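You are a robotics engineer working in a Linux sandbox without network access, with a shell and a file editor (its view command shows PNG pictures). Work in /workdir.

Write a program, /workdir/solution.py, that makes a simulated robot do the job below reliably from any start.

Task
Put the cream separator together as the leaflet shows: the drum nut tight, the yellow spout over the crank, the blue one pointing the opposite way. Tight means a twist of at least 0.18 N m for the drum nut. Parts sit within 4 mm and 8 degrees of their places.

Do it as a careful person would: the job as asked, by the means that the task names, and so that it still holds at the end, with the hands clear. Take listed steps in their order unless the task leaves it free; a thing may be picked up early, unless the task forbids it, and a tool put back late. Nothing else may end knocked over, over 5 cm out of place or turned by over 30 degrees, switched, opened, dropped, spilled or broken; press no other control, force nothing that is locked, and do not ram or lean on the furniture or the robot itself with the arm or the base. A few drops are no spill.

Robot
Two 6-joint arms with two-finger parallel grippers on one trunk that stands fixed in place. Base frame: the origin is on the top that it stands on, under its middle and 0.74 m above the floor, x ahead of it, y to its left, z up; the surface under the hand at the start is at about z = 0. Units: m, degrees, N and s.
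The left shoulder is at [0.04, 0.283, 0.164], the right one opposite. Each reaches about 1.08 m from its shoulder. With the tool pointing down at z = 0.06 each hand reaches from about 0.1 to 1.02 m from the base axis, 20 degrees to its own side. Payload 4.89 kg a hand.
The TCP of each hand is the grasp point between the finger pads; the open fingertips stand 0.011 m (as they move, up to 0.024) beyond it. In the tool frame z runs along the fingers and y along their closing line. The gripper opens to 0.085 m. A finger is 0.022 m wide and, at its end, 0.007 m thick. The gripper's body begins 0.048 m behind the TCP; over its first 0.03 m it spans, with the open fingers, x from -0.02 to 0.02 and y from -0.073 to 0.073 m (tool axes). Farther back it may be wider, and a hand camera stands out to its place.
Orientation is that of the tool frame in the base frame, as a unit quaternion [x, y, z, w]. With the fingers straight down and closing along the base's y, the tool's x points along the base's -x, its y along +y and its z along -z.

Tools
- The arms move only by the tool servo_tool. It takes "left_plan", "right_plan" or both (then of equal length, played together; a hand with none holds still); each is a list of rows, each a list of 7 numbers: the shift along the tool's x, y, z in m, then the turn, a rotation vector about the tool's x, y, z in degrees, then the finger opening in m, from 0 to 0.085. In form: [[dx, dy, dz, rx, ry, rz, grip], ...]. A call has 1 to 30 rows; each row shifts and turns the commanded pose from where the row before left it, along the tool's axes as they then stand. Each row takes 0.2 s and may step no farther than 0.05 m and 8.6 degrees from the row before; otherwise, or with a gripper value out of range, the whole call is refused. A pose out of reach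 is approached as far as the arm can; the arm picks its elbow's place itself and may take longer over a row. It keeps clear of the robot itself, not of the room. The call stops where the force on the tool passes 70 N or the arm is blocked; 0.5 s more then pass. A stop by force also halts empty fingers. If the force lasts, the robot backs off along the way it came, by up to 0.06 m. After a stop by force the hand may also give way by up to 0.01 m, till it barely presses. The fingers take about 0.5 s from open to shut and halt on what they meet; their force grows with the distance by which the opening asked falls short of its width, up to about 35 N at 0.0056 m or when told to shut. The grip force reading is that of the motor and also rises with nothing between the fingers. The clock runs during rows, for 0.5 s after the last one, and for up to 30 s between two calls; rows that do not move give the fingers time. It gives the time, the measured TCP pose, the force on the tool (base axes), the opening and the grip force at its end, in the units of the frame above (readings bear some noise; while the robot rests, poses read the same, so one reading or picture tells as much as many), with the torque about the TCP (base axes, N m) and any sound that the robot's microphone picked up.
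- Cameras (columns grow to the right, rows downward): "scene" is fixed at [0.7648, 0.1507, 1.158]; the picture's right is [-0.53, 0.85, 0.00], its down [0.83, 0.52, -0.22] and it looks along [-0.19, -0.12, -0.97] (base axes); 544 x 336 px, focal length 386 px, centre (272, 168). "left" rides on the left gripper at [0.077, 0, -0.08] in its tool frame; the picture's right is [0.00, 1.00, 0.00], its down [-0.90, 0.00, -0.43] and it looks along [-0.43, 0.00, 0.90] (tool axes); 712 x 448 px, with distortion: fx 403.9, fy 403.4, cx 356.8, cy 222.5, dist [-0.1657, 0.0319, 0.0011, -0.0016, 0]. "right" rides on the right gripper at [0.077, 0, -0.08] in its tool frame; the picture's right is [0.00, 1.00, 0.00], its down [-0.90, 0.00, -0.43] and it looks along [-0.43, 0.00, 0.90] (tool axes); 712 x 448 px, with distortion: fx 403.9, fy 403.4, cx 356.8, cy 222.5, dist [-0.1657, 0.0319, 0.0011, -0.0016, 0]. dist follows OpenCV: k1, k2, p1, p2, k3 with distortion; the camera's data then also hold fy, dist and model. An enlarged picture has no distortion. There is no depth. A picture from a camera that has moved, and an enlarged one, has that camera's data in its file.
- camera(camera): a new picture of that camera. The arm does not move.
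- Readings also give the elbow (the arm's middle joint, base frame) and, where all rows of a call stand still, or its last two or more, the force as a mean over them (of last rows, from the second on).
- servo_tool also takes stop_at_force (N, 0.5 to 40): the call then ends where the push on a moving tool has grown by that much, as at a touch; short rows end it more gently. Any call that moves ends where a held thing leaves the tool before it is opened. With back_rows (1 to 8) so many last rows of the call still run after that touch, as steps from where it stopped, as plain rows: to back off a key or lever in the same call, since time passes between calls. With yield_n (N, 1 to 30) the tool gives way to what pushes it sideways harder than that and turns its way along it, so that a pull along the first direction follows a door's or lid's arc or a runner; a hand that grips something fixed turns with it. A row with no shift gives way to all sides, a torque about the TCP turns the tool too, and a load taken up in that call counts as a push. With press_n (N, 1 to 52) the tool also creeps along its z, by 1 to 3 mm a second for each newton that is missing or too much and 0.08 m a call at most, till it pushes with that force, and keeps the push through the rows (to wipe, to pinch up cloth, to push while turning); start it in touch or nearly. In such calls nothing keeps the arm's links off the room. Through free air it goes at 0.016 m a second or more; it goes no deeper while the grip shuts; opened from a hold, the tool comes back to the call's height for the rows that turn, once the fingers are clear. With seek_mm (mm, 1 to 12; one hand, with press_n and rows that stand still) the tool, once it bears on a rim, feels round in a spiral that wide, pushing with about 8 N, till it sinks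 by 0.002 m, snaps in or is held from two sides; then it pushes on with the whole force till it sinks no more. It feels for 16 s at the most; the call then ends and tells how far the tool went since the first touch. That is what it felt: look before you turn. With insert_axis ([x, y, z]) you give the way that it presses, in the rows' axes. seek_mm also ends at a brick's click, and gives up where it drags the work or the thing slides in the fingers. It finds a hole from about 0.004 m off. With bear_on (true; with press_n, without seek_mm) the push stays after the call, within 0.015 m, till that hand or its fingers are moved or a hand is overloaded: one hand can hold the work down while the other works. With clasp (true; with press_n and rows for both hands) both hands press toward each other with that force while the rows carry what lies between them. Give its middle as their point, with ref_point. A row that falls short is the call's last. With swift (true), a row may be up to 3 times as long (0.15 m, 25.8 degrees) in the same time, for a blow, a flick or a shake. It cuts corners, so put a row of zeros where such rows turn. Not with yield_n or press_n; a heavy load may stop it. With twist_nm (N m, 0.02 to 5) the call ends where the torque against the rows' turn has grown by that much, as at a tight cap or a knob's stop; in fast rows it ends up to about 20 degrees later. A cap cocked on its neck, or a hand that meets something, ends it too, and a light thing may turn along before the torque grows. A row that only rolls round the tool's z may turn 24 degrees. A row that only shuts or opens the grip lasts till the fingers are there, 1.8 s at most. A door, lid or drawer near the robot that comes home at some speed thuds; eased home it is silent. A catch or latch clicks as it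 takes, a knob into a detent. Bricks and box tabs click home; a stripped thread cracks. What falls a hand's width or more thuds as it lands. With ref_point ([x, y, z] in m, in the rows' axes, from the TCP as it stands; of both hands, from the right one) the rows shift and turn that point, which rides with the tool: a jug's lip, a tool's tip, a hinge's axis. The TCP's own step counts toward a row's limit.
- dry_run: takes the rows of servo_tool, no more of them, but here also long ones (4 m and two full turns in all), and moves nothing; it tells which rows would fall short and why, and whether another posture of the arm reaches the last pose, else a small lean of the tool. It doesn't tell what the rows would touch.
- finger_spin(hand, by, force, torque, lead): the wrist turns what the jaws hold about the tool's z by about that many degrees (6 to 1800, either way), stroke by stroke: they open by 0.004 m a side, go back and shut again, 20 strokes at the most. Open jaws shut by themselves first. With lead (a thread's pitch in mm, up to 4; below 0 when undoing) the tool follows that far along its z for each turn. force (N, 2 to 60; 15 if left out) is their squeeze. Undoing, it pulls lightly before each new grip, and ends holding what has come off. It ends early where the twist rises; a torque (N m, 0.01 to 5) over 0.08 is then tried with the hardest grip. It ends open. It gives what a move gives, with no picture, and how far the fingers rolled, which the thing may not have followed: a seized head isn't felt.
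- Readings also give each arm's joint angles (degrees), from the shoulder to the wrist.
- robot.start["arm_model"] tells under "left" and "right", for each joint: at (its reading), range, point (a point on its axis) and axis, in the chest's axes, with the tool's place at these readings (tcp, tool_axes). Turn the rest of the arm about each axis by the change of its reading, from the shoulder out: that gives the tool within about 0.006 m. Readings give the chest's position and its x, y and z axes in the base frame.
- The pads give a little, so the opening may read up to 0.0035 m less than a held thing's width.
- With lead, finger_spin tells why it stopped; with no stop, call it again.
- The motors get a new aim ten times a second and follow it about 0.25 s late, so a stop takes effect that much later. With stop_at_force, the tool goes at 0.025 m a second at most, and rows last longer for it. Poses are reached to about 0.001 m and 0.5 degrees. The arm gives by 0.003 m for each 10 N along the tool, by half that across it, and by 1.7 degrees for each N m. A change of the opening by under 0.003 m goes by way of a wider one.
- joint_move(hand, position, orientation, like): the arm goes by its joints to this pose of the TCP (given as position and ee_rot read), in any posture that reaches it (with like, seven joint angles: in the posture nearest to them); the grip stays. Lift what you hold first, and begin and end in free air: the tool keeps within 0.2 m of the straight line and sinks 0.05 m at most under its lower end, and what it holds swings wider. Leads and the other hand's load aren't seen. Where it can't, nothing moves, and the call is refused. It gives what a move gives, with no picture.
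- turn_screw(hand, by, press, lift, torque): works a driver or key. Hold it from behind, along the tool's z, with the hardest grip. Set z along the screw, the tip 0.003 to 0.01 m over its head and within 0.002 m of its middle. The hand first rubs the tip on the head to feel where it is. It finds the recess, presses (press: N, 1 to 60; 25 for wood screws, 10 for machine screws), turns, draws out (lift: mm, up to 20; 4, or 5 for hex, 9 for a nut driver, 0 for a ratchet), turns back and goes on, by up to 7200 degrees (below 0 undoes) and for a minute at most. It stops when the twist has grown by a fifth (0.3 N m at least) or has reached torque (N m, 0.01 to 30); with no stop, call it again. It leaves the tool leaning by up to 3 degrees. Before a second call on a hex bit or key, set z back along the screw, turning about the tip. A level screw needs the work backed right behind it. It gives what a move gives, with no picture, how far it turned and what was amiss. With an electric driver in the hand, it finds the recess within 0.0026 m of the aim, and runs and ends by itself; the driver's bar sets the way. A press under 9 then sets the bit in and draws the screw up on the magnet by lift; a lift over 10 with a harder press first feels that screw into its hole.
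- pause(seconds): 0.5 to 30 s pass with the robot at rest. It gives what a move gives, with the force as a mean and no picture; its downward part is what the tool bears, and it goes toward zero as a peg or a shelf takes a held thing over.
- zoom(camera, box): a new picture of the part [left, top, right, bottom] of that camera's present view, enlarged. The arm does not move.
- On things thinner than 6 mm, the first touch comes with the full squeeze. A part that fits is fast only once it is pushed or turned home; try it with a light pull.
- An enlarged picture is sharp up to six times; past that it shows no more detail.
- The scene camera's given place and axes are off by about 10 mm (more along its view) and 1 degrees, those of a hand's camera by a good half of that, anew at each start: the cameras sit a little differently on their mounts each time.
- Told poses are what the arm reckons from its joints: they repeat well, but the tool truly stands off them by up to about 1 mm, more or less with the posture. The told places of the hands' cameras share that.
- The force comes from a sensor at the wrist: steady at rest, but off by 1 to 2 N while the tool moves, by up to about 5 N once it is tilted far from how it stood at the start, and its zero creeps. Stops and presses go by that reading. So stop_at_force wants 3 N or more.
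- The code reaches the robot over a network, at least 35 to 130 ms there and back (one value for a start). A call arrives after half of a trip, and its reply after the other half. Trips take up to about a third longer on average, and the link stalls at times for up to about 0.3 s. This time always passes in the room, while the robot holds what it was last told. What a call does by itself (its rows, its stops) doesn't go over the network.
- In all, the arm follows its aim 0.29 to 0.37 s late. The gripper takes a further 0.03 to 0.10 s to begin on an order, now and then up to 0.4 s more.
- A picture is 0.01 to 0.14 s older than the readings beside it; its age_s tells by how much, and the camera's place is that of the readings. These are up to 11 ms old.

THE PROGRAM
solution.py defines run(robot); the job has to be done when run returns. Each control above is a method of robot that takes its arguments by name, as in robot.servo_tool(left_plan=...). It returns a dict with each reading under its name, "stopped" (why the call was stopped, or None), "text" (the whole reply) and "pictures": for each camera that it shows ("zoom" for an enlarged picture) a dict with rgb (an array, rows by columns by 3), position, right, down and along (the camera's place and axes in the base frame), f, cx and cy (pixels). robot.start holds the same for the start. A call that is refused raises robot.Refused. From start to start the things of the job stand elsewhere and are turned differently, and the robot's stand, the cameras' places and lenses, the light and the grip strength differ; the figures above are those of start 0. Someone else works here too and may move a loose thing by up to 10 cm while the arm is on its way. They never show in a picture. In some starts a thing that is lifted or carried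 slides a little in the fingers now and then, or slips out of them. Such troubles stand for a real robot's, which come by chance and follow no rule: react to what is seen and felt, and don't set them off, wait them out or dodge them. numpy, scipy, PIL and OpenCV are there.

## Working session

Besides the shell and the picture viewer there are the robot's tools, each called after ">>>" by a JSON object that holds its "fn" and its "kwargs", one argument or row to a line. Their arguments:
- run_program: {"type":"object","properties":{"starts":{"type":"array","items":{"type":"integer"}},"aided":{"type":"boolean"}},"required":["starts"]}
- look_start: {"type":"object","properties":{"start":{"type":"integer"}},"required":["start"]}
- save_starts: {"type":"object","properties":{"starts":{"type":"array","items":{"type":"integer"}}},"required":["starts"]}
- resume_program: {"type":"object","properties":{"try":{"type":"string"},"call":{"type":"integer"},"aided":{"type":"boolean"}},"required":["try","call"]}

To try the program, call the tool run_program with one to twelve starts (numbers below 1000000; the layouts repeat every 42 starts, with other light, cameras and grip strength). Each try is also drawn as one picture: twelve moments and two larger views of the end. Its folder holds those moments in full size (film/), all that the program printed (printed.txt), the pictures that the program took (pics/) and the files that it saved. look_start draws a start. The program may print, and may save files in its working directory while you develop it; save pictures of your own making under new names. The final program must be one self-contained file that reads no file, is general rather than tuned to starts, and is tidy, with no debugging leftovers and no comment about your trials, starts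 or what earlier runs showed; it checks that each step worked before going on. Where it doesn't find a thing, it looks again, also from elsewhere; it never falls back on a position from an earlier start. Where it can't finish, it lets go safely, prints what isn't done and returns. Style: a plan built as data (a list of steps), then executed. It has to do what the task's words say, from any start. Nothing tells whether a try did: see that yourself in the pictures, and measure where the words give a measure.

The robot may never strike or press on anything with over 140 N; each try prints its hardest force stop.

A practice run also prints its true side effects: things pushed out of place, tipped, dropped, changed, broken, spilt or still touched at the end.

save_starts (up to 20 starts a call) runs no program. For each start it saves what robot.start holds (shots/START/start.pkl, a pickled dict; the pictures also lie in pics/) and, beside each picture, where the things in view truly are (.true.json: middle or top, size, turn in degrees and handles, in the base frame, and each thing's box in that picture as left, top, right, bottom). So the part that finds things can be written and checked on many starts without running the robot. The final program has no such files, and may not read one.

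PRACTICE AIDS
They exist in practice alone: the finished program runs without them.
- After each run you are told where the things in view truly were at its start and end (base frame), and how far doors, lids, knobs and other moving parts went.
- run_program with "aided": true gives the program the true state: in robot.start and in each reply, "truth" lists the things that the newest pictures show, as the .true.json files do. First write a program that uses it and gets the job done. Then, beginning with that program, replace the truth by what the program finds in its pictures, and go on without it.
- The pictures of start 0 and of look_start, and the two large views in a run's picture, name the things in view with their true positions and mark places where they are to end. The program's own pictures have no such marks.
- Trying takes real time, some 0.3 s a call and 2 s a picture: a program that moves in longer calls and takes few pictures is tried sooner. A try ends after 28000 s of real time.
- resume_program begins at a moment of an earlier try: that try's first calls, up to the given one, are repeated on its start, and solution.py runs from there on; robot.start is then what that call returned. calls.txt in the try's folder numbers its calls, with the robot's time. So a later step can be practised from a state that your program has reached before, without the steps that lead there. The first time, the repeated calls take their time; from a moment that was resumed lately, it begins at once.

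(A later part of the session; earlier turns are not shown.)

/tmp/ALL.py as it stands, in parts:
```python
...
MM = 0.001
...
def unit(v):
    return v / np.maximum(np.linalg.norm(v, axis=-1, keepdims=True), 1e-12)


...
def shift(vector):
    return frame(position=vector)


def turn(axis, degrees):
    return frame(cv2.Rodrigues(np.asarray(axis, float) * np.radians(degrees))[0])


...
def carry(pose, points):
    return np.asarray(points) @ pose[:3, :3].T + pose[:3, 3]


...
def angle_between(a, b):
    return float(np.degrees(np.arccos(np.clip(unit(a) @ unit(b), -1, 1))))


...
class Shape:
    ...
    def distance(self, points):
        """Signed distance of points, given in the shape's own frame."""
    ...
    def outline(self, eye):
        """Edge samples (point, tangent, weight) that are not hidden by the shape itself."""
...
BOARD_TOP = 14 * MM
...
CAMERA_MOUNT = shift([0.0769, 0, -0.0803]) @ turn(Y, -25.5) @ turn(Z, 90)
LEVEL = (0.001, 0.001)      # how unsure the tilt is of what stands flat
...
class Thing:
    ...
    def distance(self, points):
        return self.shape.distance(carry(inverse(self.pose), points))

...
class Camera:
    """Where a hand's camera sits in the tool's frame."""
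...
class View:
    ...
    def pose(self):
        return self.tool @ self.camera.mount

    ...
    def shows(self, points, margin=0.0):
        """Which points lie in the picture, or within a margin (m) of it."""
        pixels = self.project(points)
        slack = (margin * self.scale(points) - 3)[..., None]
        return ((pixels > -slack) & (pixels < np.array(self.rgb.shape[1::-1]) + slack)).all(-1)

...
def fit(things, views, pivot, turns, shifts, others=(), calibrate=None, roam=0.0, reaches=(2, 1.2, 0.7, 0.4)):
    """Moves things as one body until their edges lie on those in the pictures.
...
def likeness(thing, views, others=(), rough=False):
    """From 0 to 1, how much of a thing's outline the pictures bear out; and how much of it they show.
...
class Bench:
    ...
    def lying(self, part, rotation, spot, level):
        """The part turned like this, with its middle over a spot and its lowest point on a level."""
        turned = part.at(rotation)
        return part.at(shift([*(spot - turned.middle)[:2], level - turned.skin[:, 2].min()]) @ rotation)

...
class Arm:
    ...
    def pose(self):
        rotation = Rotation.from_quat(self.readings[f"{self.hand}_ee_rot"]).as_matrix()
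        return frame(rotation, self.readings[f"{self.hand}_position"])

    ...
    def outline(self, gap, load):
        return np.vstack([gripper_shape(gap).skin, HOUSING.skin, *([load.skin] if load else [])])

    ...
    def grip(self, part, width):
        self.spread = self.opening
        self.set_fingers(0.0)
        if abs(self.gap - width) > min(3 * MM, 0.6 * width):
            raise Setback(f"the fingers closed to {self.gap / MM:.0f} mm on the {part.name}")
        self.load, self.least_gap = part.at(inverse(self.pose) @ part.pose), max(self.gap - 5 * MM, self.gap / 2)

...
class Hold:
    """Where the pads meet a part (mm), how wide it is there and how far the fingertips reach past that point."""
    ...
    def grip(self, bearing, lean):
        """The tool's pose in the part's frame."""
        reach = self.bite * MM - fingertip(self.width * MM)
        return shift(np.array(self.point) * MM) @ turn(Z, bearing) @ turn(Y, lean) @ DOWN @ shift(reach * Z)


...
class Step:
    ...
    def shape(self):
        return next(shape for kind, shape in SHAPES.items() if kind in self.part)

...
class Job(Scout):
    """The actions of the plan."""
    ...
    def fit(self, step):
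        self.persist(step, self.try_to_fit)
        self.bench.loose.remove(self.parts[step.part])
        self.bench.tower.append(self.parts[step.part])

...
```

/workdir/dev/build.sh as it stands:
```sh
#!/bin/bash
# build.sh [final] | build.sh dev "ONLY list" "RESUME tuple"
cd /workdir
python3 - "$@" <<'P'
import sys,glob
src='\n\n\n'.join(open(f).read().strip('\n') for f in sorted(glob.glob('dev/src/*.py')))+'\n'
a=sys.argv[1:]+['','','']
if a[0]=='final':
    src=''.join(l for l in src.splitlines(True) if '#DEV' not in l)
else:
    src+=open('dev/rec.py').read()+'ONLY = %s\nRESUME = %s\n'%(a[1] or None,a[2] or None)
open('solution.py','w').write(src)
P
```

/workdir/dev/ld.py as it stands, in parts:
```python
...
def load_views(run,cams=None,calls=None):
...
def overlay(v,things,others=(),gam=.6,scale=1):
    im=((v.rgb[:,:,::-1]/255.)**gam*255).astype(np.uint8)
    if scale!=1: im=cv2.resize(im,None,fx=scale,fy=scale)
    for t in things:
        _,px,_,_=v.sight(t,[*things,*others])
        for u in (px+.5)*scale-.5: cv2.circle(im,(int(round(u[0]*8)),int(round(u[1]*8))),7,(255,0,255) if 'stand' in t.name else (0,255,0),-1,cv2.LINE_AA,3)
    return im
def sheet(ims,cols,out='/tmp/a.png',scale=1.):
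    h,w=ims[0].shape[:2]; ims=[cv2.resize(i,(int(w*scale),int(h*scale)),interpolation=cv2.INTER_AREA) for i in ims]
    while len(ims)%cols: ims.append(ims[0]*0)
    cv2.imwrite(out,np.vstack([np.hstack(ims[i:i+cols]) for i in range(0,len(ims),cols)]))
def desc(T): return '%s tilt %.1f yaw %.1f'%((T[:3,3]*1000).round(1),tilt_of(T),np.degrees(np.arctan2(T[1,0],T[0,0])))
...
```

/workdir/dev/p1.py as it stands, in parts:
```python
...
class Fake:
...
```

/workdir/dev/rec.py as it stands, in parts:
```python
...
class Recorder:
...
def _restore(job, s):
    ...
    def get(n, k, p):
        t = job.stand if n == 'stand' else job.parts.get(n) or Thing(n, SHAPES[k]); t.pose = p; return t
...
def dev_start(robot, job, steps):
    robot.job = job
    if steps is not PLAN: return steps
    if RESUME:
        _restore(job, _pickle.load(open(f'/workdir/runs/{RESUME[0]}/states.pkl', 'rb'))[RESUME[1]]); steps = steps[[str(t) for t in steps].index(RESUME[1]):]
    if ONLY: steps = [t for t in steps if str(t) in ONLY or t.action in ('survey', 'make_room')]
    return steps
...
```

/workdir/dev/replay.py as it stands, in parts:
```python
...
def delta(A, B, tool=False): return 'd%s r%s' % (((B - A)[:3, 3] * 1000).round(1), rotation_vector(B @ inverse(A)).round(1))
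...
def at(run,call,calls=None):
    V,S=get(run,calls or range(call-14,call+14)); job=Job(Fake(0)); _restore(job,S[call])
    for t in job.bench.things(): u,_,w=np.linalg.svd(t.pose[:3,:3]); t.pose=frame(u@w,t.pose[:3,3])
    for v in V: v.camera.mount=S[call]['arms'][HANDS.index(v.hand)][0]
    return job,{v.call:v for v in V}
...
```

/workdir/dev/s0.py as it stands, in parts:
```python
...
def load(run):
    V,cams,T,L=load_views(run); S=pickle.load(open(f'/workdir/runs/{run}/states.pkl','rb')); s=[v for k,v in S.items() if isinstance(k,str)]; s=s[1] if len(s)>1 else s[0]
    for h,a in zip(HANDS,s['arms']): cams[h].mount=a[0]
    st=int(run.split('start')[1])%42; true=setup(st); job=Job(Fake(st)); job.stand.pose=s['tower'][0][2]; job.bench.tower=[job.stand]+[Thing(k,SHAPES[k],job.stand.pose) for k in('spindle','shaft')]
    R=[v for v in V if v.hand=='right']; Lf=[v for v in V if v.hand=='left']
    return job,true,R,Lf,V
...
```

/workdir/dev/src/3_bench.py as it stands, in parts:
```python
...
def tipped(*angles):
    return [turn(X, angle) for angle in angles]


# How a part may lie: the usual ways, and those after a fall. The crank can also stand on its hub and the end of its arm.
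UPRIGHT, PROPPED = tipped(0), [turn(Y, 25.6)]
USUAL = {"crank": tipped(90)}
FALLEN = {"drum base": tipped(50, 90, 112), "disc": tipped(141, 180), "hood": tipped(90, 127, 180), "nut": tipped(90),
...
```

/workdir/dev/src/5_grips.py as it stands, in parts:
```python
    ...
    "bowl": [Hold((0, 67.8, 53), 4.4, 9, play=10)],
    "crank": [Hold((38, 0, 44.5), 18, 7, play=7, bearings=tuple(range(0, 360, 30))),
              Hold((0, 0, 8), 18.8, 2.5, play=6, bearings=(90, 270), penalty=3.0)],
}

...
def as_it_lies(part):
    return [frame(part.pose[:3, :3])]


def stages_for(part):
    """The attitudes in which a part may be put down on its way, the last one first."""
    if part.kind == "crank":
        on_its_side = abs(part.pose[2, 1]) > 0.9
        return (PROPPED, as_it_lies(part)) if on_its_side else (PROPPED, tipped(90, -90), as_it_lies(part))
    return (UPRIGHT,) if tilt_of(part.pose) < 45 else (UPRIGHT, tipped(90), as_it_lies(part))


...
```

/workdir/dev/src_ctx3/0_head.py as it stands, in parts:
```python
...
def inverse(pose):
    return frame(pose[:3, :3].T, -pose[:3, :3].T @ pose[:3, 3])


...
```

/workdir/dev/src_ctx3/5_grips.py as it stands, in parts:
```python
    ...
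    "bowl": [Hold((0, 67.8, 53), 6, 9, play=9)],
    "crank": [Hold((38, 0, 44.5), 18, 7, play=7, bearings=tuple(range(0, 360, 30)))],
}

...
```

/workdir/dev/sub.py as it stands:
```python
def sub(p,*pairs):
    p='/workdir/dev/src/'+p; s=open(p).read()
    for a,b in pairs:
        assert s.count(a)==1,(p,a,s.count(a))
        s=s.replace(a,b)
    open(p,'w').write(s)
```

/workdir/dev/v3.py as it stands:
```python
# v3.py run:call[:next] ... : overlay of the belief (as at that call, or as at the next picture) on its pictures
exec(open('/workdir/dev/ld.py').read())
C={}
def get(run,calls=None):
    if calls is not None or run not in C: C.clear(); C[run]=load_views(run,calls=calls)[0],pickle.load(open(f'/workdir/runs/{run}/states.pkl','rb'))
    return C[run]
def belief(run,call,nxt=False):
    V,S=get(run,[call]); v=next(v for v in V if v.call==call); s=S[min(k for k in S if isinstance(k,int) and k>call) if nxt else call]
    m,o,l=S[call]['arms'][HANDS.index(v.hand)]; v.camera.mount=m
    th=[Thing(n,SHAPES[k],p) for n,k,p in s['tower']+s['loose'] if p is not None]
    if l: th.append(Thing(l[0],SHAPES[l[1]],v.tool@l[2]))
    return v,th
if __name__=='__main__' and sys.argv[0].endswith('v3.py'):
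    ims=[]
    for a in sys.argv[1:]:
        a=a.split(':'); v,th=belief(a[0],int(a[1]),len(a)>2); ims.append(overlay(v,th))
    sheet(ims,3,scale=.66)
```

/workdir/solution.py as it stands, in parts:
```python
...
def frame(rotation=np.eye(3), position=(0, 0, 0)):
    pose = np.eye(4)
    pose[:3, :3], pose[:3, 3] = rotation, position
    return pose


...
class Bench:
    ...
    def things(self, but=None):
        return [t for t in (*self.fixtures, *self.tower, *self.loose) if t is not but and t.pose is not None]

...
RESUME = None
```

```bash
cd /workdir; cat > /tmp/f.py <<'E'
exec(open('/workdir/dev/replay.py').read().split("if __name__=='__main__':\n    job")[0])
job,V=at('016_start1',278,[278]); c=job.parts['crank']; B=job.bench; arm=job.arms[1]
diag=B.lying(c,turn(Y,-137.3),np.array([.55,-.3,0]),BOARD_TOP).pose; flat=B.lying(c,turn(X,90),np.array([.55,-.3,0]),BOARD_TOP).pose
for hold in (Hold((0,0,8),18.8,2.5,play=6),Hold((0,0,6),18.8,2.5,play=6),Hold((0,0,6),18.8,1,play=6)):
  for lean in (120,130,140,150,-120,-130,-140,-150):
    g=hold.grip(90,lean); o=arm.outline(hold.opening,None)
    a=[angle_between((P@g)[:3,2],-Z) for P in (diag,flat)]
    if a[1]<90: print(hold.point,hold.bite,lean,np.array(a),'self %.1f'%(1000*c.shape.distance(carry(g,arm.outline((hold.width+4)*MM,None))).min()),[round(1000*(carry(P@g,np.vstack([o,arm.outline(.0188,None)]))[:,2].min()-BOARD_TOP),1) for P in (diag,flat)])
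E
python3 /tmp/f.py
```

```text
(0, 0, 8) 2.5 120 [68.44 30.  ] self -0.7 [np.float64(-22.6), np.float64(1.7)]
(0, 0, 8) 2.5 130 [61.81 40.  ] self 0.1 [np.float64(-15.0), np.float64(0.4)]
(0, 0, 8) 2.5 140 [55.74 50.  ] self 1.2 [np.float64(-8.7), np.float64(-0.6)]
(0, 0, 8) 2.5 150 [50.47 60.  ] self 2.1 [np.float64(-3.0), np.float64(-1.4)]
(0, 0, 6) 2.5 120 [68.44 30.  ] self 1.3 [np.float64(-21.1), np.float64(1.7)]
(0, 0, 6) 2.5 130 [61.81 40.  ] self 2.1 [np.float64(-13.5), np.float64(0.4)]
(0, 0, 6) 2.5 140 [55.74 50.  ] self 2.1 [np.float64(-7.2), np.float64(-0.6)]
(0, 0, 6) 2.5 150 [50.47 60.  ] self 2.1 [np.float64(-1.5), np.float64(-1.4)]
(0, 0, 6) 1 120 [68.44 30.  ] self 2.1 [np.float64(-20.5), np.float64(3.0)]
(0, 0, 6) 1 130 [61.81 40.  ] self 2.1 [np.float64(-12.8), np.float64(1.6)]
(0, 0, 6) 1 140 [55.74 50.  ] self 2.1 [np.float64(-6.4), np.float64(0.3)]
(0, 0, 6) 1 150 [50.47 60.  ] self 2.1 [np.float64(-0.5), np.float64(-0.6)]
```

```bash
cd /workdir; python3 - <<'E'
exec(open('dev/sub.py').read())
sub('5_grips.py',('''    "crank": [Hold((38, 0, 44.5), 18, 7, play=7, bearings=tuple(range(0, 360, 30))),
              Hold((0, 0, 8), 18.8, 2.5, play=6, bearings=(90, 270), penalty=3.0)],
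''','''    "crank": [Hold((38, 0, 44.5), 18, 7, play=7, bearings=tuple(range(0, 360, 30)))],
'''),('''        on_its_side = abs(part.pose[2, 1]) > 0.9
        return (PROPPED, as_it_lies(part)) if on_its_side else (PROPPED, tipped(90, -90), as_it_lies(part))
''','''        on_its_back = angle_between(part.pose[2, :3], PROPPED[0][2, :3]) > 105
        return TOPPLING if on_its_back else PROPPED, as_it_lies(part)
'''))
sub('3_bench.py',('''# How a part may lie: the usual ways, and those after a fall. The crank can also stand on its hub and the end of its arm.
UPRIGHT, PROPPED = tipped(0), [turn(Y, 25.6)]
''','''# How a part may lie: the usual ways, and those after a fall. The crank can stand propped on its hub and the end of
# its arm, and topples that way when set down on the far edge of its hub.
UPRIGHT, PROPPED, TOPPLING = tipped(0), [turn(Y, 25.6)], [turn(Y, -32)]
'''))
E
python3 /tmp/e.py | cut -c1-200
```

```text
[ 0.42 -0.17  0.03] 0.01212298075361471
1 3 True 28.01 ('right', array([-0.75, -0.43,  0.5 ]), '[ 428.4 -136.5   36. ] tilt 137.3 yaw -96.9', '[430.3 -86.   71.8] tilt 90.2 yaw -0.4') 1.8s
48 3 True 2.5 ('right', array([-0.5 ,  0.  , -0.87]), '[ 518.  -353.8   19. ] tilt 32.0 yaw 180.0', '[430.3 -86.   71.8] tilt 90.2 yaw -33.3') 3.6s
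1 1 False inf None 0.3s
48 1 False 2.34 ('right', array([-0.87,  0.5 ,  0.  ]), '[ 483.7 -349.6   37.9] tilt 137.3 yaw -6.9', '[ 518.  -353.8   19. ] tilt 32.0 yaw 180.0') 0.3s
1 1 False 1.2 ('right', array([-1.,  0.,  0.]), '[ 428.4 -136.5   36. ] tilt 137.3 yaw -96.9', '[ 483.7 -349.6   37.9] tilt 137.3 yaw -6.9') 0.5s
0 1 False inf None 0.1s
0 1 False inf None 0.1s
47 3 True 2.5 ('right', array([-0.5 ,  0.  , -0.87]), '[ 518.6 -233.8   19. ] tilt 32.0 yaw 180.0', '[430.3 -86.   71.8] tilt 90.2 yaw -33.3') 3.7s
1 1 False inf None 0.3s
48 1 False inf None 0.3s
46 3 True 2.51 ('right', array([-0.5 ,  0.  , -0.87]), '[ 518.1 -353.6   19. ] tilt 32.0 yaw 150.0', '[430.3 -86.   71.8] tilt 90.2 yaw -33.3') 3.6s
1 1 False 1.44 ('right', array([-1.,  0.,  0.]), '[ 428.4 -136.5   36. ] tilt 137.3 yaw -96.9', '[ 518.1 -353.6   19. ] tilt 32.0 yaw 150.0') 0.3s
0 1 False inf None 0.1s
move crank False right 5.45 d [-1.  0.  0.] to [ 518.1 -353.6   19. ] tilt 32.0 yaw 150.0
[306.9  79.5   0.1] tilt 0.0 yaw 0.6
```

```bash
cd /workdir; python3 - <<'E'
p='dev/rec.py'; s=open(p).read()
s=s.replace('''    if RESUME:
        _restore(job, _pickle.load(open(f'/workdir/runs/{RESUME[0]}/states.pkl', 'rb'))[RESUME[1]]); steps = steps[[str(t) for t in steps].index(RESUME[1]):]
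''','''    if robot.resumed:
        _restore(job, _pickle.load(open(f'/workdir/runs/{RESUME[0]}/states.pkl', 'rb'))[RESUME[2] if len(RESUME) > 2 else RESUME[1]]); steps = steps[[str(t) for t in steps].index(RESUME[1]):]
        for t in job.bench.things(): u, _, w = np.linalg.svd(t.pose[:3, :3]); t.pose = frame(u @ w, t.pose[:3, 3])
        if len(RESUME) > 3: exec(RESUME[3])
''').replace('''    if RESUME:
        s0 =''','''    rec.resumed = robot.start.get('time_s', 1) > 0.5
    if rec.resumed:
        s0 =''')
open(p,'w').write(s)
E
sed -n '262,268p' runs/016_start1/calls.txt | cut -c1-150
dev/build.sh dev "" "('016_start1','fit crank',268,'job.parts[\"crank\"].hint=np.array([.43,-.115,.09]); [setattr(t,\"pose\",upright_turn(job.bench.tower[0].pose[:3,2])@t.pose) for t in []]')"; tail -3 solution.py; python3 -c "import solution"
```

```text
262 767.7 s servo_tool
263 769.9 s servo_tool
264 770.0 s zoom
265 771.2 s pause
266 773.5 s servo_tool
267 780.2 s servo_tool
268 780.3 s zoom
    finally: rec.save()
ONLY = None
RESUME = ('016_start1','fit crank',268,'job.parts["crank"].hint=np.array([.43,-.115,.09]); [setattr(t,"pose",upright_turn(job.bench.tower[0].pose[:3,2])@t.pose) for t in []]')
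```

>>> {"fn": "resume_program", "kwargs": {
  "try": "016_start1",
  "call": 265
}}

```text
start 1: the program ran to its end; ended at 1415 s after 259 calls; force stops 0; side effects: none; picture: runs/017_start1/film.png
truly, at the start (base frame, m): separator stand middle [0.431, -0.034, 0.071], turned -90.0 degrees; drum base middle [0.481, 0.097, 0.055], turned 156.0 degrees; cone disc middle [0.596, 0.081, 0.028], turned 90.0 degrees; cone disc middle [0.596, 0.161, 0.028], turned 90.0 degrees; cone disc middle [0.597, 0.241, 0.028], turned 90.0 degrees; cone disc middle [0.597, 0.321, 0.028], turned 90.0 degrees; drum hood middle [0.383, 0.142, 0.036], turned -26.0 degrees; skim milk spout middle [0.419, -0.258, 0.033], turned -90.0 degrees; cream spout middle [0.518, -0.354, 0.033], turned 90.0 degrees; float chamber middle [0.659, -0.201, 0.042], turned 10.0 degrees; milk float middle [0.633, -0.458, 0.028], turned -72.0 degrees; separator milk bowl middle [0.413, 0.308, 0.046], turned 180.0 degrees; separator crank middle [0.626, -0.056, 0.023], turned 90.0 degrees; drum nut middle [0.605, -0.379, 0.021], turned 63.0 degrees; separator board middle [0.52, -0.054, 0.019], turned 90.0 degrees; cream separator leaflet middle [0.213, -0.14, 0.133], turned 91.0 degrees
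truly, at the end (base frame, m): separator stand middle [0.431, -0.034, 0.071], turned -90.0 degrees; drum base middle [0.431, -0.032, 0.154], turned 86.0 degrees; cone disc middle [0.432, -0.032, 0.147], turned 64.0 degrees; cone disc middle [0.432, -0.032, 0.151], turned 86.0 degrees; cone disc middle [0.432, -0.032, 0.16], turned 41.0 degrees; cone disc middle [0.432, -0.032, 0.156], turned 41.0 degrees; drum hood middle [0.431, -0.032, 0.16], turned -52.0 degrees; skim milk spout middle [0.431, 0.002, 0.133], turned 90.0 degrees; cream spout middle [0.43, -0.07, 0.165], turned -90.0 degrees; float chamber middle [0.43, -0.036, 0.206], turned 29.0 degrees; separator milk bowl middle [0.43, -0.037, 0.26], turned 130.0 degrees; separator crank middle [0.508, -0.356, 0.038], turned 137.0 degrees; cream separator leaflet middle [0.213, -0.139, 0.133], turned 91.0 degrees
Setback: the crank is not where it was.
Setback: the crank has shifted too far in the fingers.
Setback: the crank is not where it was.
Setback: the crank has shifted too far in the fingers.
Setback: the crank is not where it was.
Setback: the crank doesn't show as it should in the fingers.
Setback: the crank has shifted too far in the fingers.
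Not done: fit crank, inspect (the crank could not be brought to its place).
REAL 1101 s, in calls 957 s
```

>>> {"fn": "run_program", "kwargs": {
  "starts": [7,14]
}}

```text
start 7: the program ran to its end; ended at 951 s after 337 calls; force stops 0; side effects: none; picture: runs/018_start7/film.png
truly, at the start (base frame, m): separator stand middle [0.491, -0.023, 0.071], turned 90.0 degrees; drum base middle [0.682, 0.247, 0.055], turned -160.0 degrees; cone disc middle [0.607, 0.11, 0.028], turned 90.0 degrees; cone disc middle [0.608, 0.19, 0.028], turned 90.0 degrees; cone disc middle [0.608, 0.27, 0.028], turned 90.0 degrees; cone disc middle [0.608, 0.35, 0.028], turned 90.0 degrees; drum hood middle [0.69, 0.109, 0.036], turned -178.0 degrees; skim milk spout middle [0.43, -0.229, 0.033], turned -90.0 degrees; cream spout middle [0.53, -0.325, 0.033], turned 90.0 degrees; float chamber middle [0.616, -0.185, 0.042], turned 90.0 degrees; milk float middle [0.574, -0.494, 0.014], turned -56.0 degrees; separator milk bowl middle [0.351, 0.291, 0.043], turned -72.0 degrees; separator crank middle [0.637, -0.026, 0.023], turned 90.0 degrees; drum nut middle [0.71, -0.102, 0.007], turned -170.0 degrees; cream separator leaflet middle [0.212, -0.141, 0.133], turned 89.0 degrees; separator board middle [0.531, -0.024, 0.019], turned 90.0 degrees
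truly, at the end (base frame, m): separator stand middle [0.491, -0.023, 0.071], turned 90.0 degrees; drum base middle [0.491, -0.024, 0.154], turned 175.0 degrees; cone disc middle [0.491, -0.025, 0.151], turned 89.0 degrees; cone disc middle [0.491, -0.025, 0.147], turned 66.0 degrees; cone disc middle [0.491, -0.025, 0.156], turned 89.0 degrees; cone disc middle [0.491, -0.024, 0.16], turned 59.0 degrees; drum hood middle [0.491, -0.024, 0.16], turned 170.0 degrees; skim milk spout middle [0.491, -0.059, 0.133], turned -90.0 degrees; cream spout middle [0.492, 0.01, 0.165], turned 90.0 degrees; float chamber middle [0.492, -0.025, 0.206], turned 109.0 degrees; separator milk bowl middle [0.491, -0.025, 0.26], turned -100.0 degrees; separator crank middle [0.492, 0.061, 0.09], turned 89.0 degrees; drum nut middle [0.491, -0.024, 0.189], turned -155.0 degrees; cream separator leaflet middle [0.211, -0.138, 0.133], turned 89.0 degrees
Not done: inspect (not quite in place: crank).
REAL 1540 s, in calls 1381 s

start 14: the program ran to its end; ended at 923 s after 328 calls; force stops 0; side effects: none; picture: runs/018_start14/film.png
truly, at the start (base frame, m): separator stand middle [0.504, -0.038, 0.071], turned -106.0 degrees; drum base middle [0.554, 0.338, 0.055], turned -73.0 degrees; cone disc middle [0.646, 0.109, 0.028], turned 89.0 degrees; cone disc middle [0.648, 0.189, 0.028], turned 89.0 degrees; cone disc middle [0.65, 0.269, 0.028], turned 89.0 degrees; cone disc middle [0.651, 0.349, 0.028], turned 89.0 degrees; drum hood middle [0.428, 0.146, 0.036], turned -178.0 degrees; skim milk spout middle [0.465, -0.228, 0.033], turned -91.0 degrees; cream spout middle [0.563, -0.325, 0.033], turned 89.0 degrees; float chamber middle [0.707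, -0.149, 0.042], turned 166.0 degrees; milk float middle [0.693, -0.359, 0.028], turned 134.0 degrees; separator milk bowl middle [0.397, 0.335, 0.043], turned -168.0 degrees; separator crank middle [0.675, -0.028, 0.023], turned 89.0 degrees; drum nut middle [0.633, -0.453, 0.007], turned 146.0 degrees; separator board middle [0.569, -0.025, 0.019], turned 89.0 degrees; cream separator leaflet middle [0.233, -0.044, 0.133], turned 81.0 degrees
truly, at the end (base frame, m): separator stand middle [0.504, -0.038, 0.071], turned -106.0 degrees; drum base middle [0.505, -0.036, 0.154], turned -109.0 degrees; cone disc middle [0.505, -0.036, 0.156], turned 69.0 degrees; cone disc middle [0.505, -0.036, 0.151], turned 63.0 degrees; cone disc middle [0.505, -0.036, 0.147], turned 51.0 degrees; cone disc middle [0.505, -0.037, 0.161], turned 41.0 degrees; drum hood middle [0.505, -0.036, 0.16], turned 165.0 degrees; skim milk spout middle [0.515, -0.003, 0.133], turned 73.0 degrees; cream spout middle [0.496, -0.069, 0.165], turned -105.0 degrees; float chamber middle [0.505, -0.035, 0.206], turned -179.0 degrees; separator milk bowl middle [0.505, -0.034, 0.26], turned 134.0 degrees; separator crank middle [0.481, -0.118, 0.09], turned -106.0 degrees; cream separator leaflet middle [0.231, -0.041, 0.133], turned 81.0 degrees
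The cream separator is put together.
REAL 1465 s, in calls 1311 s
```

```bash
cd /workdir; for r in 018_start7 018_start14; do awk '/lay ready crank/,0' runs/$r/notes.txt | grep "crank\|inspect\|SETBACK\|bowl" | cut -c1-150; done; echo; grep -v TEXT runs/017_start1/notes.txt | cut -c1-150
```

```text
190 576s ==== STEP lay ready crank
190 576s move crank False left 6.99 d [-0.   -0.98 -0.17] to [551.3 274.4  23.5] t89.3 y179.8
202 637s glance crank 0.78 d[-0.1  0.2  0.4] r[-0.3  0.8 -0.1]
205 642s glance crank 0.76 d[-0.   0.  -0.1] r[-0.  -0.1 -0.1]
206 644s gripped crank 18.4
209 651s load crank [0.76] d[-0.2 -0.4 -0.2] r[-0.3  0.2 -0.5]
214 660s glance crank 0.82 d[ 0.2 -0.   0.9] r[-1.1  0.1 -0. ]
214 660s move crank True left 2.93 d [-0.   -0.64 -0.77] to [562.5 215.5  18.1] t25.6 y180.0
217 675s glance crank 0.75 d[ 0.1 -0.2 -0.5] r[ 0.2  0.2 -0.1]
220 680s glance crank 0.56 d[-0.1  0.6  0.1] r[ 0.2 -0.2 -0. ]
222 683s gripped crank 18.4
225 692s load crank [0.61] d[-1.  -0.4  1.8] r[0.5 0.1 0.3]
230 700s glance crank 0.72 d[-0.3  0.2  0.1] r[-0.3  0.4  0.3]
285 827s ==== STEP fit bowl
285 827s move bowl True left 0.1 d [ 0.  0. -1.] to [492.  -24.7 228.7] t0.0 y-20.2
288 835s glance bowl 0.77 d[-0.2  0.1  1.4] r[0.2 0.1 0.1]
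291 840s glance bowl 0.66 d[ 0.2 -0.2  0.4] r[-0.1 -0.2 -0. ]
293 844s gripped bowl 3.2
296 851s load bowl [0.5  0.42] d[-2.3  1.7  1.4] r[-0.6  0.6 -0.5]
298 856s push bowl True out -0.4 [0.8, -0.5, -0.8]
301 860s seated bowl 0.7 d[-0.5  0.5 -0.4] r[-0.2  0.1  0.1]
301 860s ==== STEP fit crank
301 860s move crank True left 3.82 d [ 0.09 -0.15 -0.98] to [491.7  28.4  73. ] t90.0 y30.9
303 874s glance crank 0.66 d[ 0.2  0.1 -0.1] r[ 0.5  0.  -0.2]
306 879s glance crank 0.67 d[-0.5  0.1  0.6] r[-0.2  0.1 -0. ]
308 882s gripped crank 18.4
312 893s load crank [0.61] d[-0.4 -0.4  0.5] r[ 0.2 -0.1  0.1]
314 899s push crank True out -0.5 [0.4, 6.0, -2.3]
315 899s load crank [0.57] d[ 0.2  0.1 -0.2] r[-0.1  0.1  0. ]
318 903s seated crank 0.38 d[-0.6  0.4 -0. ] r[0.2 1.1 0.7]
318 903s ==== STEP inspect
324 917s inspect blue spout [0.58 0.79] [-0.04 -0.12  0.34]
324 917s inspect yellow spout [0.59 0.79] [-0.5   0.15  0.52]
324 917s inspect bowl [0.61 2.62] [-1.4   0.52  0.85]
324 917s inspect crank [0.33 1.47] [ 0.83  4.39 -0.74]
185 566s ==== STEP lay ready crank
185 566s move crank False right 4.65 d [-0. -1.  0.] to [ 503.7 -137.3   23.5] t88.6 y-30.8
187 584s glance crank 0.54 d[-0.9 -0.   1.1] r[ 1.   1.4 -0.2]
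190 590s glance crank 0.53 d[ 0.1  0.  -0.2] r[ 0.3  0.3 -0. ]
191 591s gripped crank 18.5
194 600s load crank [0.69] d[-0.1 -0.   0.2] r[ 0.8 -0.7 -0. ]
199 608s glance crank 0.68 d[-0.  -0.2 -0.1] r[ 0.  -1.3 -0.1]
199 608s move crank True right 2.17 d [-0.   -0.77 -0.64] to [ 530.4 -158.4   18.1] t25.6 y-150.0
202 646s glance crank 0.76 d[-0.1 -0.4  0.4] r[ 0.6 -0.   0. ]
205 652s glance crank 0.68 d[-0.2 -0.4  0.1] r[-0.1 -0.1 -0.1]
207 655s gripped crank 18.5
210 661s load crank [0.77] d[-0.6  0.1  0.4] r[ 0.  -0.1  0.2]
215 669s glance crank 0.62 d[ 0.1  0.5 -0.4] r[ 0.1 -0.2 -0. ]
260 766s ==== STEP fit bowl
260 766s move bowl True left 0.11 d [ 0.  0. -1.] to [505.1 -35.6 228.5] t0.0 y-25.7
263 774s glance bowl 0.76 d[-0.1 -0.9  1.5] r[-0.1  0.2 -0. ]
266 779s glance bowl 0.66 d[0.  0.  0.1] r[-0. -0. -0.]
268 782s gripped bowl 4.8
271 789s load bowl [0.57] d[-0.9  0.5  1.1] r[-0.6 -0.   0.1]
273 795s push bowl True out 0.1 [0.3, -0.6, -2.2]
276 798s seated bowl 0.72 d[-0.3 -0.2  0.2] r[0.2 0.  0. ]
276 798s ==== STEP fit crank
276 798s move crank False right 5.42 d [-0.   -0.17 -0.98] to [ 504.2 -339.    18.1] t25.6 y-30.0
279 815s glance crank 0.67 d[-0.  -0.1  0. ] r[ 0.3  0.2 -0.2]
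282 820s glance crank 0.47 d[-0.1 -0.   0.2] r[-0.  0. -0.]
284 823s gripped crank 18.5
288 834s load crank [0.71] d[-0.3 -0.   0. ] r[ 0.  -0.  -0.2]
293 842s glance crank 0.73 d[-0.3  0.1 -0.3] r[-0.4  0.3 -0.1]
293 842s move crank True right 3.19 d [-0.5   0.   -0.87] to [490.6 -87.   72.2] t90.0 y44.1
295 853s glance crank 0.66 d[ 0.4 -0.1  0.2] r[ 0.1 -0.  -0. ]
298 859s glance crank 0.53 d[-0.  -0.1  0.3] r[ 0.1  0.1 -0.1]
299 860s gripped crank 18.5
303 871s load crank [0.42 0.38] d[-0.7 -0.2  1. ] r[ 0.5 -0.3  0.9]
305 877s push crank True out -0.1 [-2.3, -1.8, -2.1]
306 877s load crank [0.38 0.29] d[-1.5 -0.1 -0.4] r[ 0.1 -1.3 -0.6]
309 880s seated crank 0.33 d[-1.3  0.  -0.1] r[ 0.2  1.7 -0.1]
309 880s ==== STEP inspect
315 892s inspect blue spout [0.55 0.64] [ 0.22  0.57 -0.21]
315 892s inspect yellow spout [0.57 0.76] [0.71 0.43 0.31]
315 892s inspect bowl [0.66 2.63] [0.47 1.19 0.95]
315 892s inspect crank [0.44 1.45] [-0.89 -1.98 -0.29]

  0   0s ==== STEP fit crank
  6 788s search tower crank 0.13 crank [435.1 -85.8  74.3] t89.6 y159.1
 10 809s search crank False 0.22 crank [ 426.4 -157.7   25.9] t89.8 y175.2
 10 809s search crank True 0.49 crank [ 428.6 -136.6   35.3] t136.9 y-96.9
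 10 809s move crank False right 5.43 d [-1.  0.  0.] to [ 518.1 -353.6   19. ] t32.0 y150.0
 12 845s glance crank 0.58 d[0.7 4.1 0.4] r[-0.5  0.4  0.3]
 15 851s glance crank 0.59 d[-0.4 -2.8  2.5] r[ 1.  -0.3  0.1]
 17 854s gripped crank 18.5
 21 865s load crank [0.67] d[ 0.1  0.1 -0.6] r[-0.3 -0.4 -0.5]
 26 874s glance crank 0.21 d[-2.5  4.7 -1.3] r[-1.5 -3.4  1.8]
 26 874s SETBACK the crank is not where it was
 32 886s search crank False 0.16 crank [ 511.9 -360.3   28.2] t92.0 y-179.5
 32 886s search crank True 0.56 crank [ 516.3 -351.6   17.6] t25.7 y150.6
 32 886s move crank True right 2.46 d [-0.  0. -1.] to [430.6 -85.7  71.3] t90.1 y-40.0
 34 906s glance crank 0.71 d[-0.8 -0.1  0.7] r[ 0.8 -0.2 -0.6]
 37 912s glance crank 0.73 d[ 0.2 -0.1  0. ] r[ 0.1 -0.1  0.1]
 39 915s gripped crank 18.5
 43 926s load crank [0.55 0.32] d[-0.2  0.1  0.3] r[0.6 0.  0.3]
 43 926s tower shaft [0. 0.] all 0.40 of 0.12 d[ 1.1 -0.1  0. ] r[-0.  0.  0.]
 45 931s push crank True out 16.3 [-1.5, -0.7, 0.1]
 48 935s load crank [0.45 0.24] d[ 0.9 -0.1 -2.9] r[ 0.1 -0.1  0.4]
 48 935s tower shaft [0. 0.] all 0.43 of 0.13 d[ 0.3 -0.1  0. ] r[-0. -0. -0.]
 50 939s push crank True out 19.3 [-1.8, -0.3, -0.8]
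 53 944s push crank True out 18.9 [-1.9, 0.3, -0.5]
 56 949s push crank True out 18.1 [-1.8, 0.2, -0.7]
 59 954s push crank True out 16.7 [-2.0, 0.0, -0.6]
 62 961s push crank False out -5.0 [-3.0, -2.1, -3.7]
 63 961s load crank [0.07 0.2 ] d[23.4  0.3  1.8] r[ 0.2 37.2  0.1]
 65 964s load crank [0.16 0.21] d[21.7  1.  -1.4] r[ 0.4 33.  -0.6]
 65 964s tower shaft [0.28 0.31] all 0.31 of 0.44 d[-0.1 -0.1  0.2] r[-0.  -0.  -0.2]
 65 964s SETBACK the crank has shifted too far in the fingers
 68 972s load crank [0.41 0.36] d[-1.5  0.3 -0.5] r[-0.6 -0.5  1.7]
 73 979s glance crank 0.11 d[-0.5 -2.6 -3.2] r[ 1.1 -5.7 -3.2]
 74 981s move crank False right 4.67 d [-0.94  0.   -0.34] to [ 518.  -353.8   19. ] t32.0 y180.0
 76 990s glance crank 0.04 d[-2.7  6.2 -0.6] r[ 1.6 -1.7 -3.2]
 76 990s SETBACK the crank is not where it was
 82 1002s search crank False 0.54 crank [ 513.5 -343.6   23.4] t90.5 y173.6
 82 1002s move crank False right 8.48 d [-0. -1. -0.] to [ 551.3 -338.5   23.7] t90.5 y-96.4
 84 1029s glance crank 0.7 d[-0.3  0.1  0.5] r[ 0.2 -0.4 -0.1]
 87 1035s glance crank 0.65 d[0.1 0.  0. ] r[ 0.3 -0.1 -0. ]
 89 1037s gripped crank 18.5
 92 1045s load crank [0.69] d[-1.1  0.3  0.4] r[ 0.1 -0.4  0.2]
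 97 1053s glance crank 0.72 d[-0.3  0.1  1. ] r[ 1.  -0.5  0.3]
 97 1053s move crank False right 6.92 d [-0.   -0.87 -0.5 ] to [ 544.8 -369.    18.1] t25.6 y150.0
 99 1060s glance crank 0.67 d[-1.1  0.3 -0.4] r[-1.   0.9 -0.2]
102 1066s glance crank 0.64 d[ 0.1 -0.2  0.5] r[ 0.7 -0.1 -0. ]
103 1067s gripped crank 18.5
106 1075s load crank [0.79] d[-0.7 -0.1  0.5] r[-0.2 -0.1  0.1]
111 1084s glance crank 0.82 d[ 0.   0.1 -0.5] r[ 0.   0.2 -0.1]
111 1084s move crank True right 3.04 d [-0.34  0.   -0.94] to [431.8 -85.9  71.6] t90.1 y-40.2
113 1095s glance crank 0.68 d[-3.   1.5 -2.1] r[0.5 1.5 0.2]
116 1101s glance crank 0.68 d[ 1.2 -0.9  2.1] r[-0.8 -1.8 -0.3]
117 1102s gripped crank 18.5
121 1114s load crank [0.68] d[-0.3  0.3  1.4] r[-0.   0.8 -0.2]
121 1114s tower shaft [0.46 0.56] all 0.43 of 0.70 d[-0.2 -1.  -0.3] r[ 0. -0. -0.]
123 1118s push crank True out 15.3 [-1.3, -0.5, 1.5]
126 1122s load crank [0.65] d[-0.9  0.  -0.2] r[-0.  -0.7  0.1]
126 1122s tower shaft [0.46 0.69] all 0.43 of 0.82 d[-0.3 -0.1  0. ] r[ 0. -0.  0.]
128 1127s push crank True out 14.6 [-1.5, 0.4, -0.1]
131 1132s push crank True out 12.8 [-2.0, -0.5, 0.9]
134 1137s push crank True out 12.4 [-1.7, 0.1, 0.1]
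137 1144s push crank False out -4.7 [-1.9, -1.7, -2.3]
138 1144s load crank [0.14 0.38] d[48.9 -0.6 13.8] r[ 0.5 32.3 -0.4]
140 1147s load crank [0.22 0.28] d[ 1.5 -0.1 -8.4] r[ 0.4 12.4 -0.4]
140 1147s tower shaft [0.3 1. ] all 0.30 of 1.13 d[ 0.2 -0.   0.2] r[-0. -0.  0.]
140 1147s SETBACK the crank has shifted too far in the fingers
143 1154s load crank [0.36 0.54] d[ 13.2  -0.6 -11.2] r[-0.4  4.9  2.2]
148 1161s glance crank 0.25 d[-3.  -2.7 -8.8] r[-3.3 -5.7  0.4]
149 1164s move crank False right 5.53 d [-0.77  0.   -0.64] to [ 518.  -353.8   19. ] t32.0 y180.0
151 1174s glance crank 0.33 d[-5.9  1.   1.2] r[3.1 1.4 0.2]
154 1179s glance crank 0.05 d[-8.2  5.1 -7.2] r[3.6 6.2 0.2]
154 1179s SETBACK the crank is not where it was
160 1191s search crank False 0.14 crank [ 459.1 -308.5   21.7] t86.2 y-0.1
160 1191s search crank True 0.58 crank [ 502.3 -346.2   18. ] t25.7 y149.0
160 1191s move crank True right 3.16 d [-0.  0. -1.] to [431.5 -87.   71.4] t90.1 y-40.2
162 1218s glance crank 0.71 d[-0.9  0.1  0.2] r[ 0.2  0.1 -0.2]
165 1224s glance crank 0.62 d[-0.1  0.   0.1] r[0.1 0.  0. ]
166 1225s gripped crank 18.5
170 1236s load crank [0.56] d[-0.8 -0.1  0.8] r[0.5 0.2 0.8]
170 1236s tower shaft [0. 0.] all 0.39 of 0.13 d[0.4 0.3 0.1] r[ 0. -0.  0.]
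172 1241s push crank True out 15.0 [-1.1, 0.4, -0.1]
175 1245s load crank [0.44 0.31] d[ 0.6 -0.3 -3. ] r[-0.6 -0.1  0.8]
175 1245s tower shaft [0. 0.] all 0.40 of 0.13 d[0.  0.2 0. ] r[ 0. -0. -0.]
177 1249s push crank True out 17.1 [-1.6, 0.6, -1.1]
180 1256s push crank False out -4.2 [-1.7, -1.8, -4.0]
181 1256s load crank [0.09 0.12] d[24.7  1.4  1.1] r[-1.1 38.6 -1.9]
183 1259s load crank [0.13 0.12] d[-1.5 -1.6  3.1] r[ 0.3 -0.4  1.6]
183 1259s SETBACK the crank doesn't show as it should in the fingers
187 1270s load crank [0.19 0.36] d[-12.4  -0.9 -23.7] r[ -0.3 -24.6   1.5]
192 1278s glance crank 0.32 d[ 1.2 -1.7 -4.8] r[ 4.   0.9 -2.7]
192 1278s move crank True right 4.08 d [-0.3  -0.17 -0.94] to [431.9 -86.4  71.6] t90.1 y-40.2
194 1290s glance crank 0.67 d[ 1.3 -1.8 -1.4] r[-3.6 -0.7 -1.8]
197 1295s glance crank 0.62 d[ 0.5  0.1 -0. ] r[-0.2 -0.1  0. ]
199 1298s gripped crank 18.5
203 1310s load crank [0.65] d[ 0.  -0.4  0.3] r[ 0.2  0.3 -0.5]
203 1310s tower shaft [0.49 1.  ] all 0.45 of 1.23 d[-0.6  1.2  0.6] r[-0. -0.  0.]
205 1315s push crank True out 16.8 [-1.4, -0.5, 1.1]
208 1319s load crank [0.66] d[-0.7 -0.3 -0. ] r[ 0.4 -0.4 -0.1]
208 1319s tower shaft [0.48 1.  ] all 0.45 of 1.21 d[0.1 0.3 0.2] r[-0. -0. -0.]
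210 1323s push crank True out 17.3 [-1.6, -0.5, 0.2]
213 1328s push crank True out 17.4 [-1.6, -0.4, 0.8]
216 1332s push crank True out 18.1 [-1.6, 0.4, -0.4]
219 1337s push crank True out 15.4 [-1.6, -0.5, 0.9]
222 1342s push crank True out 15.8 [-1.9, -0.5, 0.8]
225 1347s push crank True out 16.8 [-1.4, 0.0, -0.3]
228 1352s push crank True out 15.2 [-1.6, 0.2, -0.6]
231 1357s push crank True out 13.7 [-1.7, 0.1, -0.3]
234 1364s push crank False out -4.8 [-3.3, -2.7, -3.9]
235 1364s load crank [0.11 0.37] d[-29.7  -0.1 -17.1] r[ -0.2 -33.1   0.6]
237 1367s load crank [0.07 0.38] d[-35.7  -0.1 -18.2] r[  0.2 -37.2  -0.1]
237 1367s tower shaft [0.47 1.  ] all 0.43 of 1.25 d[-0.1 -0.  -0.1] r[ 0. -0. -0.]
237 1367s SETBACK the crank has shifted too far in the fingers
240 1376s load crank [0.42 0.31] d[-0.4 -0.6 -0.8] r[ 0.3 -0.7  0.3]
245 1384s glance crank 0.23 d[-5.3  1.9 -1. ] r[-4.7  0.9  2.9]
246 1386s ==== STEP empty hands
248 1389s ==== STEP put leaflet back
258 1415s leaflet [ 308.8 -137.9    0.1] t0.0 y0.7 [0.09 0.19 0.2  0.22 0.22 0.23 0.26 0.35 0.4  0.49]
258 1415s ==== STEP stand clear
```

```bash
cd /workdir; cat > /tmp/e.py <<'E'
exec(open('/workdir/dev/v3.py').read().split("if __name__")[0])
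ims=[]
for run,c in (('017_start1',203),('017_start1',208),('017_start1',237),('016_start1',264)):
    v,th=belief(run,c); ims.append(overlay(v,th,gam=.45))
sheet(ims,2)
E
python3 /tmp/e.py
```

```text
(no output)
```

View /tmp/a.png

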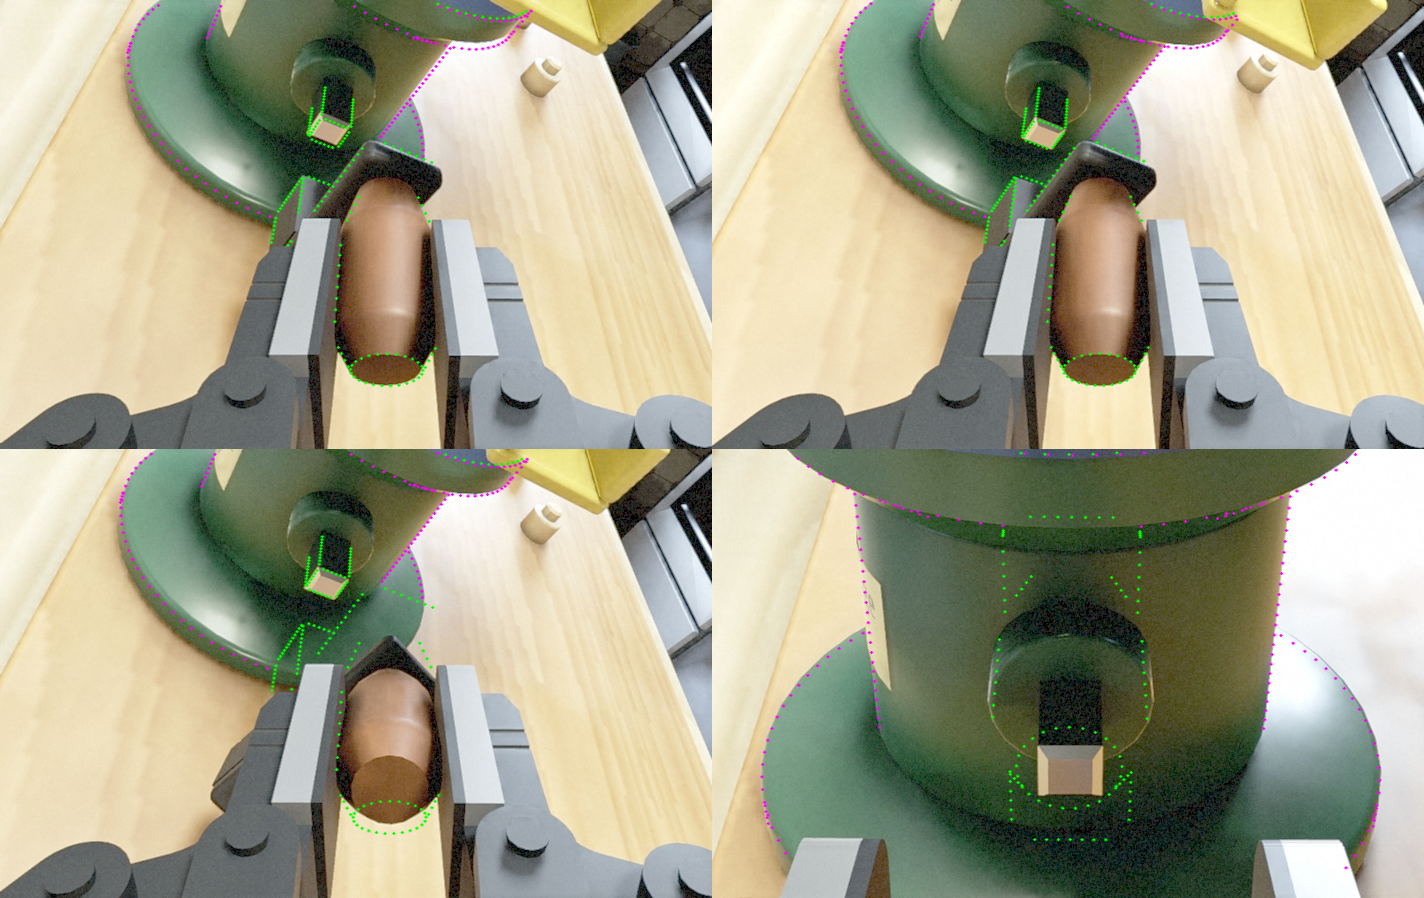

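```bash
cd /workdir; grep "calibrated\|stand stand\|quarters" runs/016_start1/notes.txt; cat > /tmp/e.py <<'E'
exec(open('/workdir/dev/replay.py').read().split("if __name__=='__main__':\n    job")[0])
S=pickle.load(open('runs/016_start1/states.pkl','rb')); job=Job(Fake(0)); _restore(job,S['make room']); m0=job.arms[1].camera.mount.copy(); print('mount',delta(CAMERA_MOUNT,m0),desc(job.stand.pose))
cam=Camera(m0.copy()); cams={'left':Camera(),'right':cam}
A=[v for v in load_views('016_start1',cams,range(0,14))[0] if v.hand=='right' and v.shows(job.stand.middle)]
B=load_views('016_start1',cams,(259,264))[0]+load_views('017_start1',cams,(65,121,126,140,203,237))[0]
T=job.bench.tower; P0=job.stand.pose.copy()
_restore(job,S[264]); O=job.bench.tower[3:]; T=job.bench.tower[:3]
for t in T: t.pose=P0.copy()
print([v.call for v in A])
for v in B:
    G=[t.at(P0) for t in T]; fit(G,[v],P0@shift([.06,0,.058]),(*LEVEL,.01),(9,9,9),O,reaches=(2.5,1.5,.8,.4,.4)); print(v.call,(inverse(P0)@G[0].pose)[:3,3]*1000,[np.array(likeness(g,[v],G+O)) for g in (G[0],G[2])],'ray',inverse(P0)[:3,:3]@unit(carry(P0,[.07,0,.058])-v.pose[:3,3]))
for _ in range(2): fit(T,A+B,P0,(*LEVEL,1),(3,3,.2),calibrate=cam,reaches=(2,1.2,.7,.4))
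print('mount',delta(CAMERA_MOUNT,cam.mount),desc(T[0].pose),[round(likeness(T[0],[v])[0],2) for v in A+B])
E
python3 /tmp/e.py
```

```text
 13  21s calibrated right 0.8 stand [430.9 -32.9  14. ] t0.0 y0.0
 26  46s calibrated left 0.79 stand [431.5 -32.9  14. ] t0.0 y-0.0
 26  46s quarters [-0.35 -0.65 -1.23  0.67]
 29  54s stand stand [431.2 -32.9  14.1] t0.0 y-90.6 board board [519.9 -53.8  -0.1] t0.0 y-0.3
mount d[-6.8  1.2  5.8] r[ 0.1 -0.  -0.3] [431.2 -32.9  14.1] tilt 0.0 yaw -90.6
[4, 9, 11, 13]
259 [-0.7   0.87 -0.25] [array([0.38, 0.14]), array([0.1, 1. ])] ray [-0.78 -0.01 -0.63]
264 [1.04 0.75 1.48] [array([0.4, 0.2]), array([0.54, 1.  ])] ray [-0.77 -0.01 -0.64]
65 [-0.24  1.16 -0.44] [array([0.43, 0.14]), array([0.14, 1.  ])] ray [-0.84 -0.01 -0.54]
121 [0.79 0.98 1.54] [array([0.28, 0.14]), array([0.35, 1.  ])] ray [-0.72 -0.01 -0.69]
126 [-0.16  0.68  1.73] [array([0.44, 0.14]), array([0.38, 1.  ])] ray [-0.72 -0.01 -0.7 ]
140 [2.06 0.94 2.77] [array([0.19, 0.14]), array([0.56, 1.  ])] ray [-0.72 -0.02 -0.69]
203 [0.67 0.18 1.24] [array([0.19, 0.22]), array([0.53, 1.  ])] ray [-0.72  0.24 -0.65]
237 [0.07 0.21 0.98] [array([0.26, 0.22]), array([0.49, 1.  ])] ray [-0.71  0.25 -0.66]
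mount d[-6.4  0.1  6.5] r[ 0.1 -0.3 -0.5] [431.1 -33.1  14.5] tilt 0.0 yaw -90.2 [np.float64(0.75), np.float64(0.72), np.float64(0.6), np.float64(0.69), np.float64(0.17), np.float64(0.22), np.float64(0.09), np.float64(0.21), np.float64(0.36), np.float64(0.28), np.float64(0.2), np.float64(0.19)]
```

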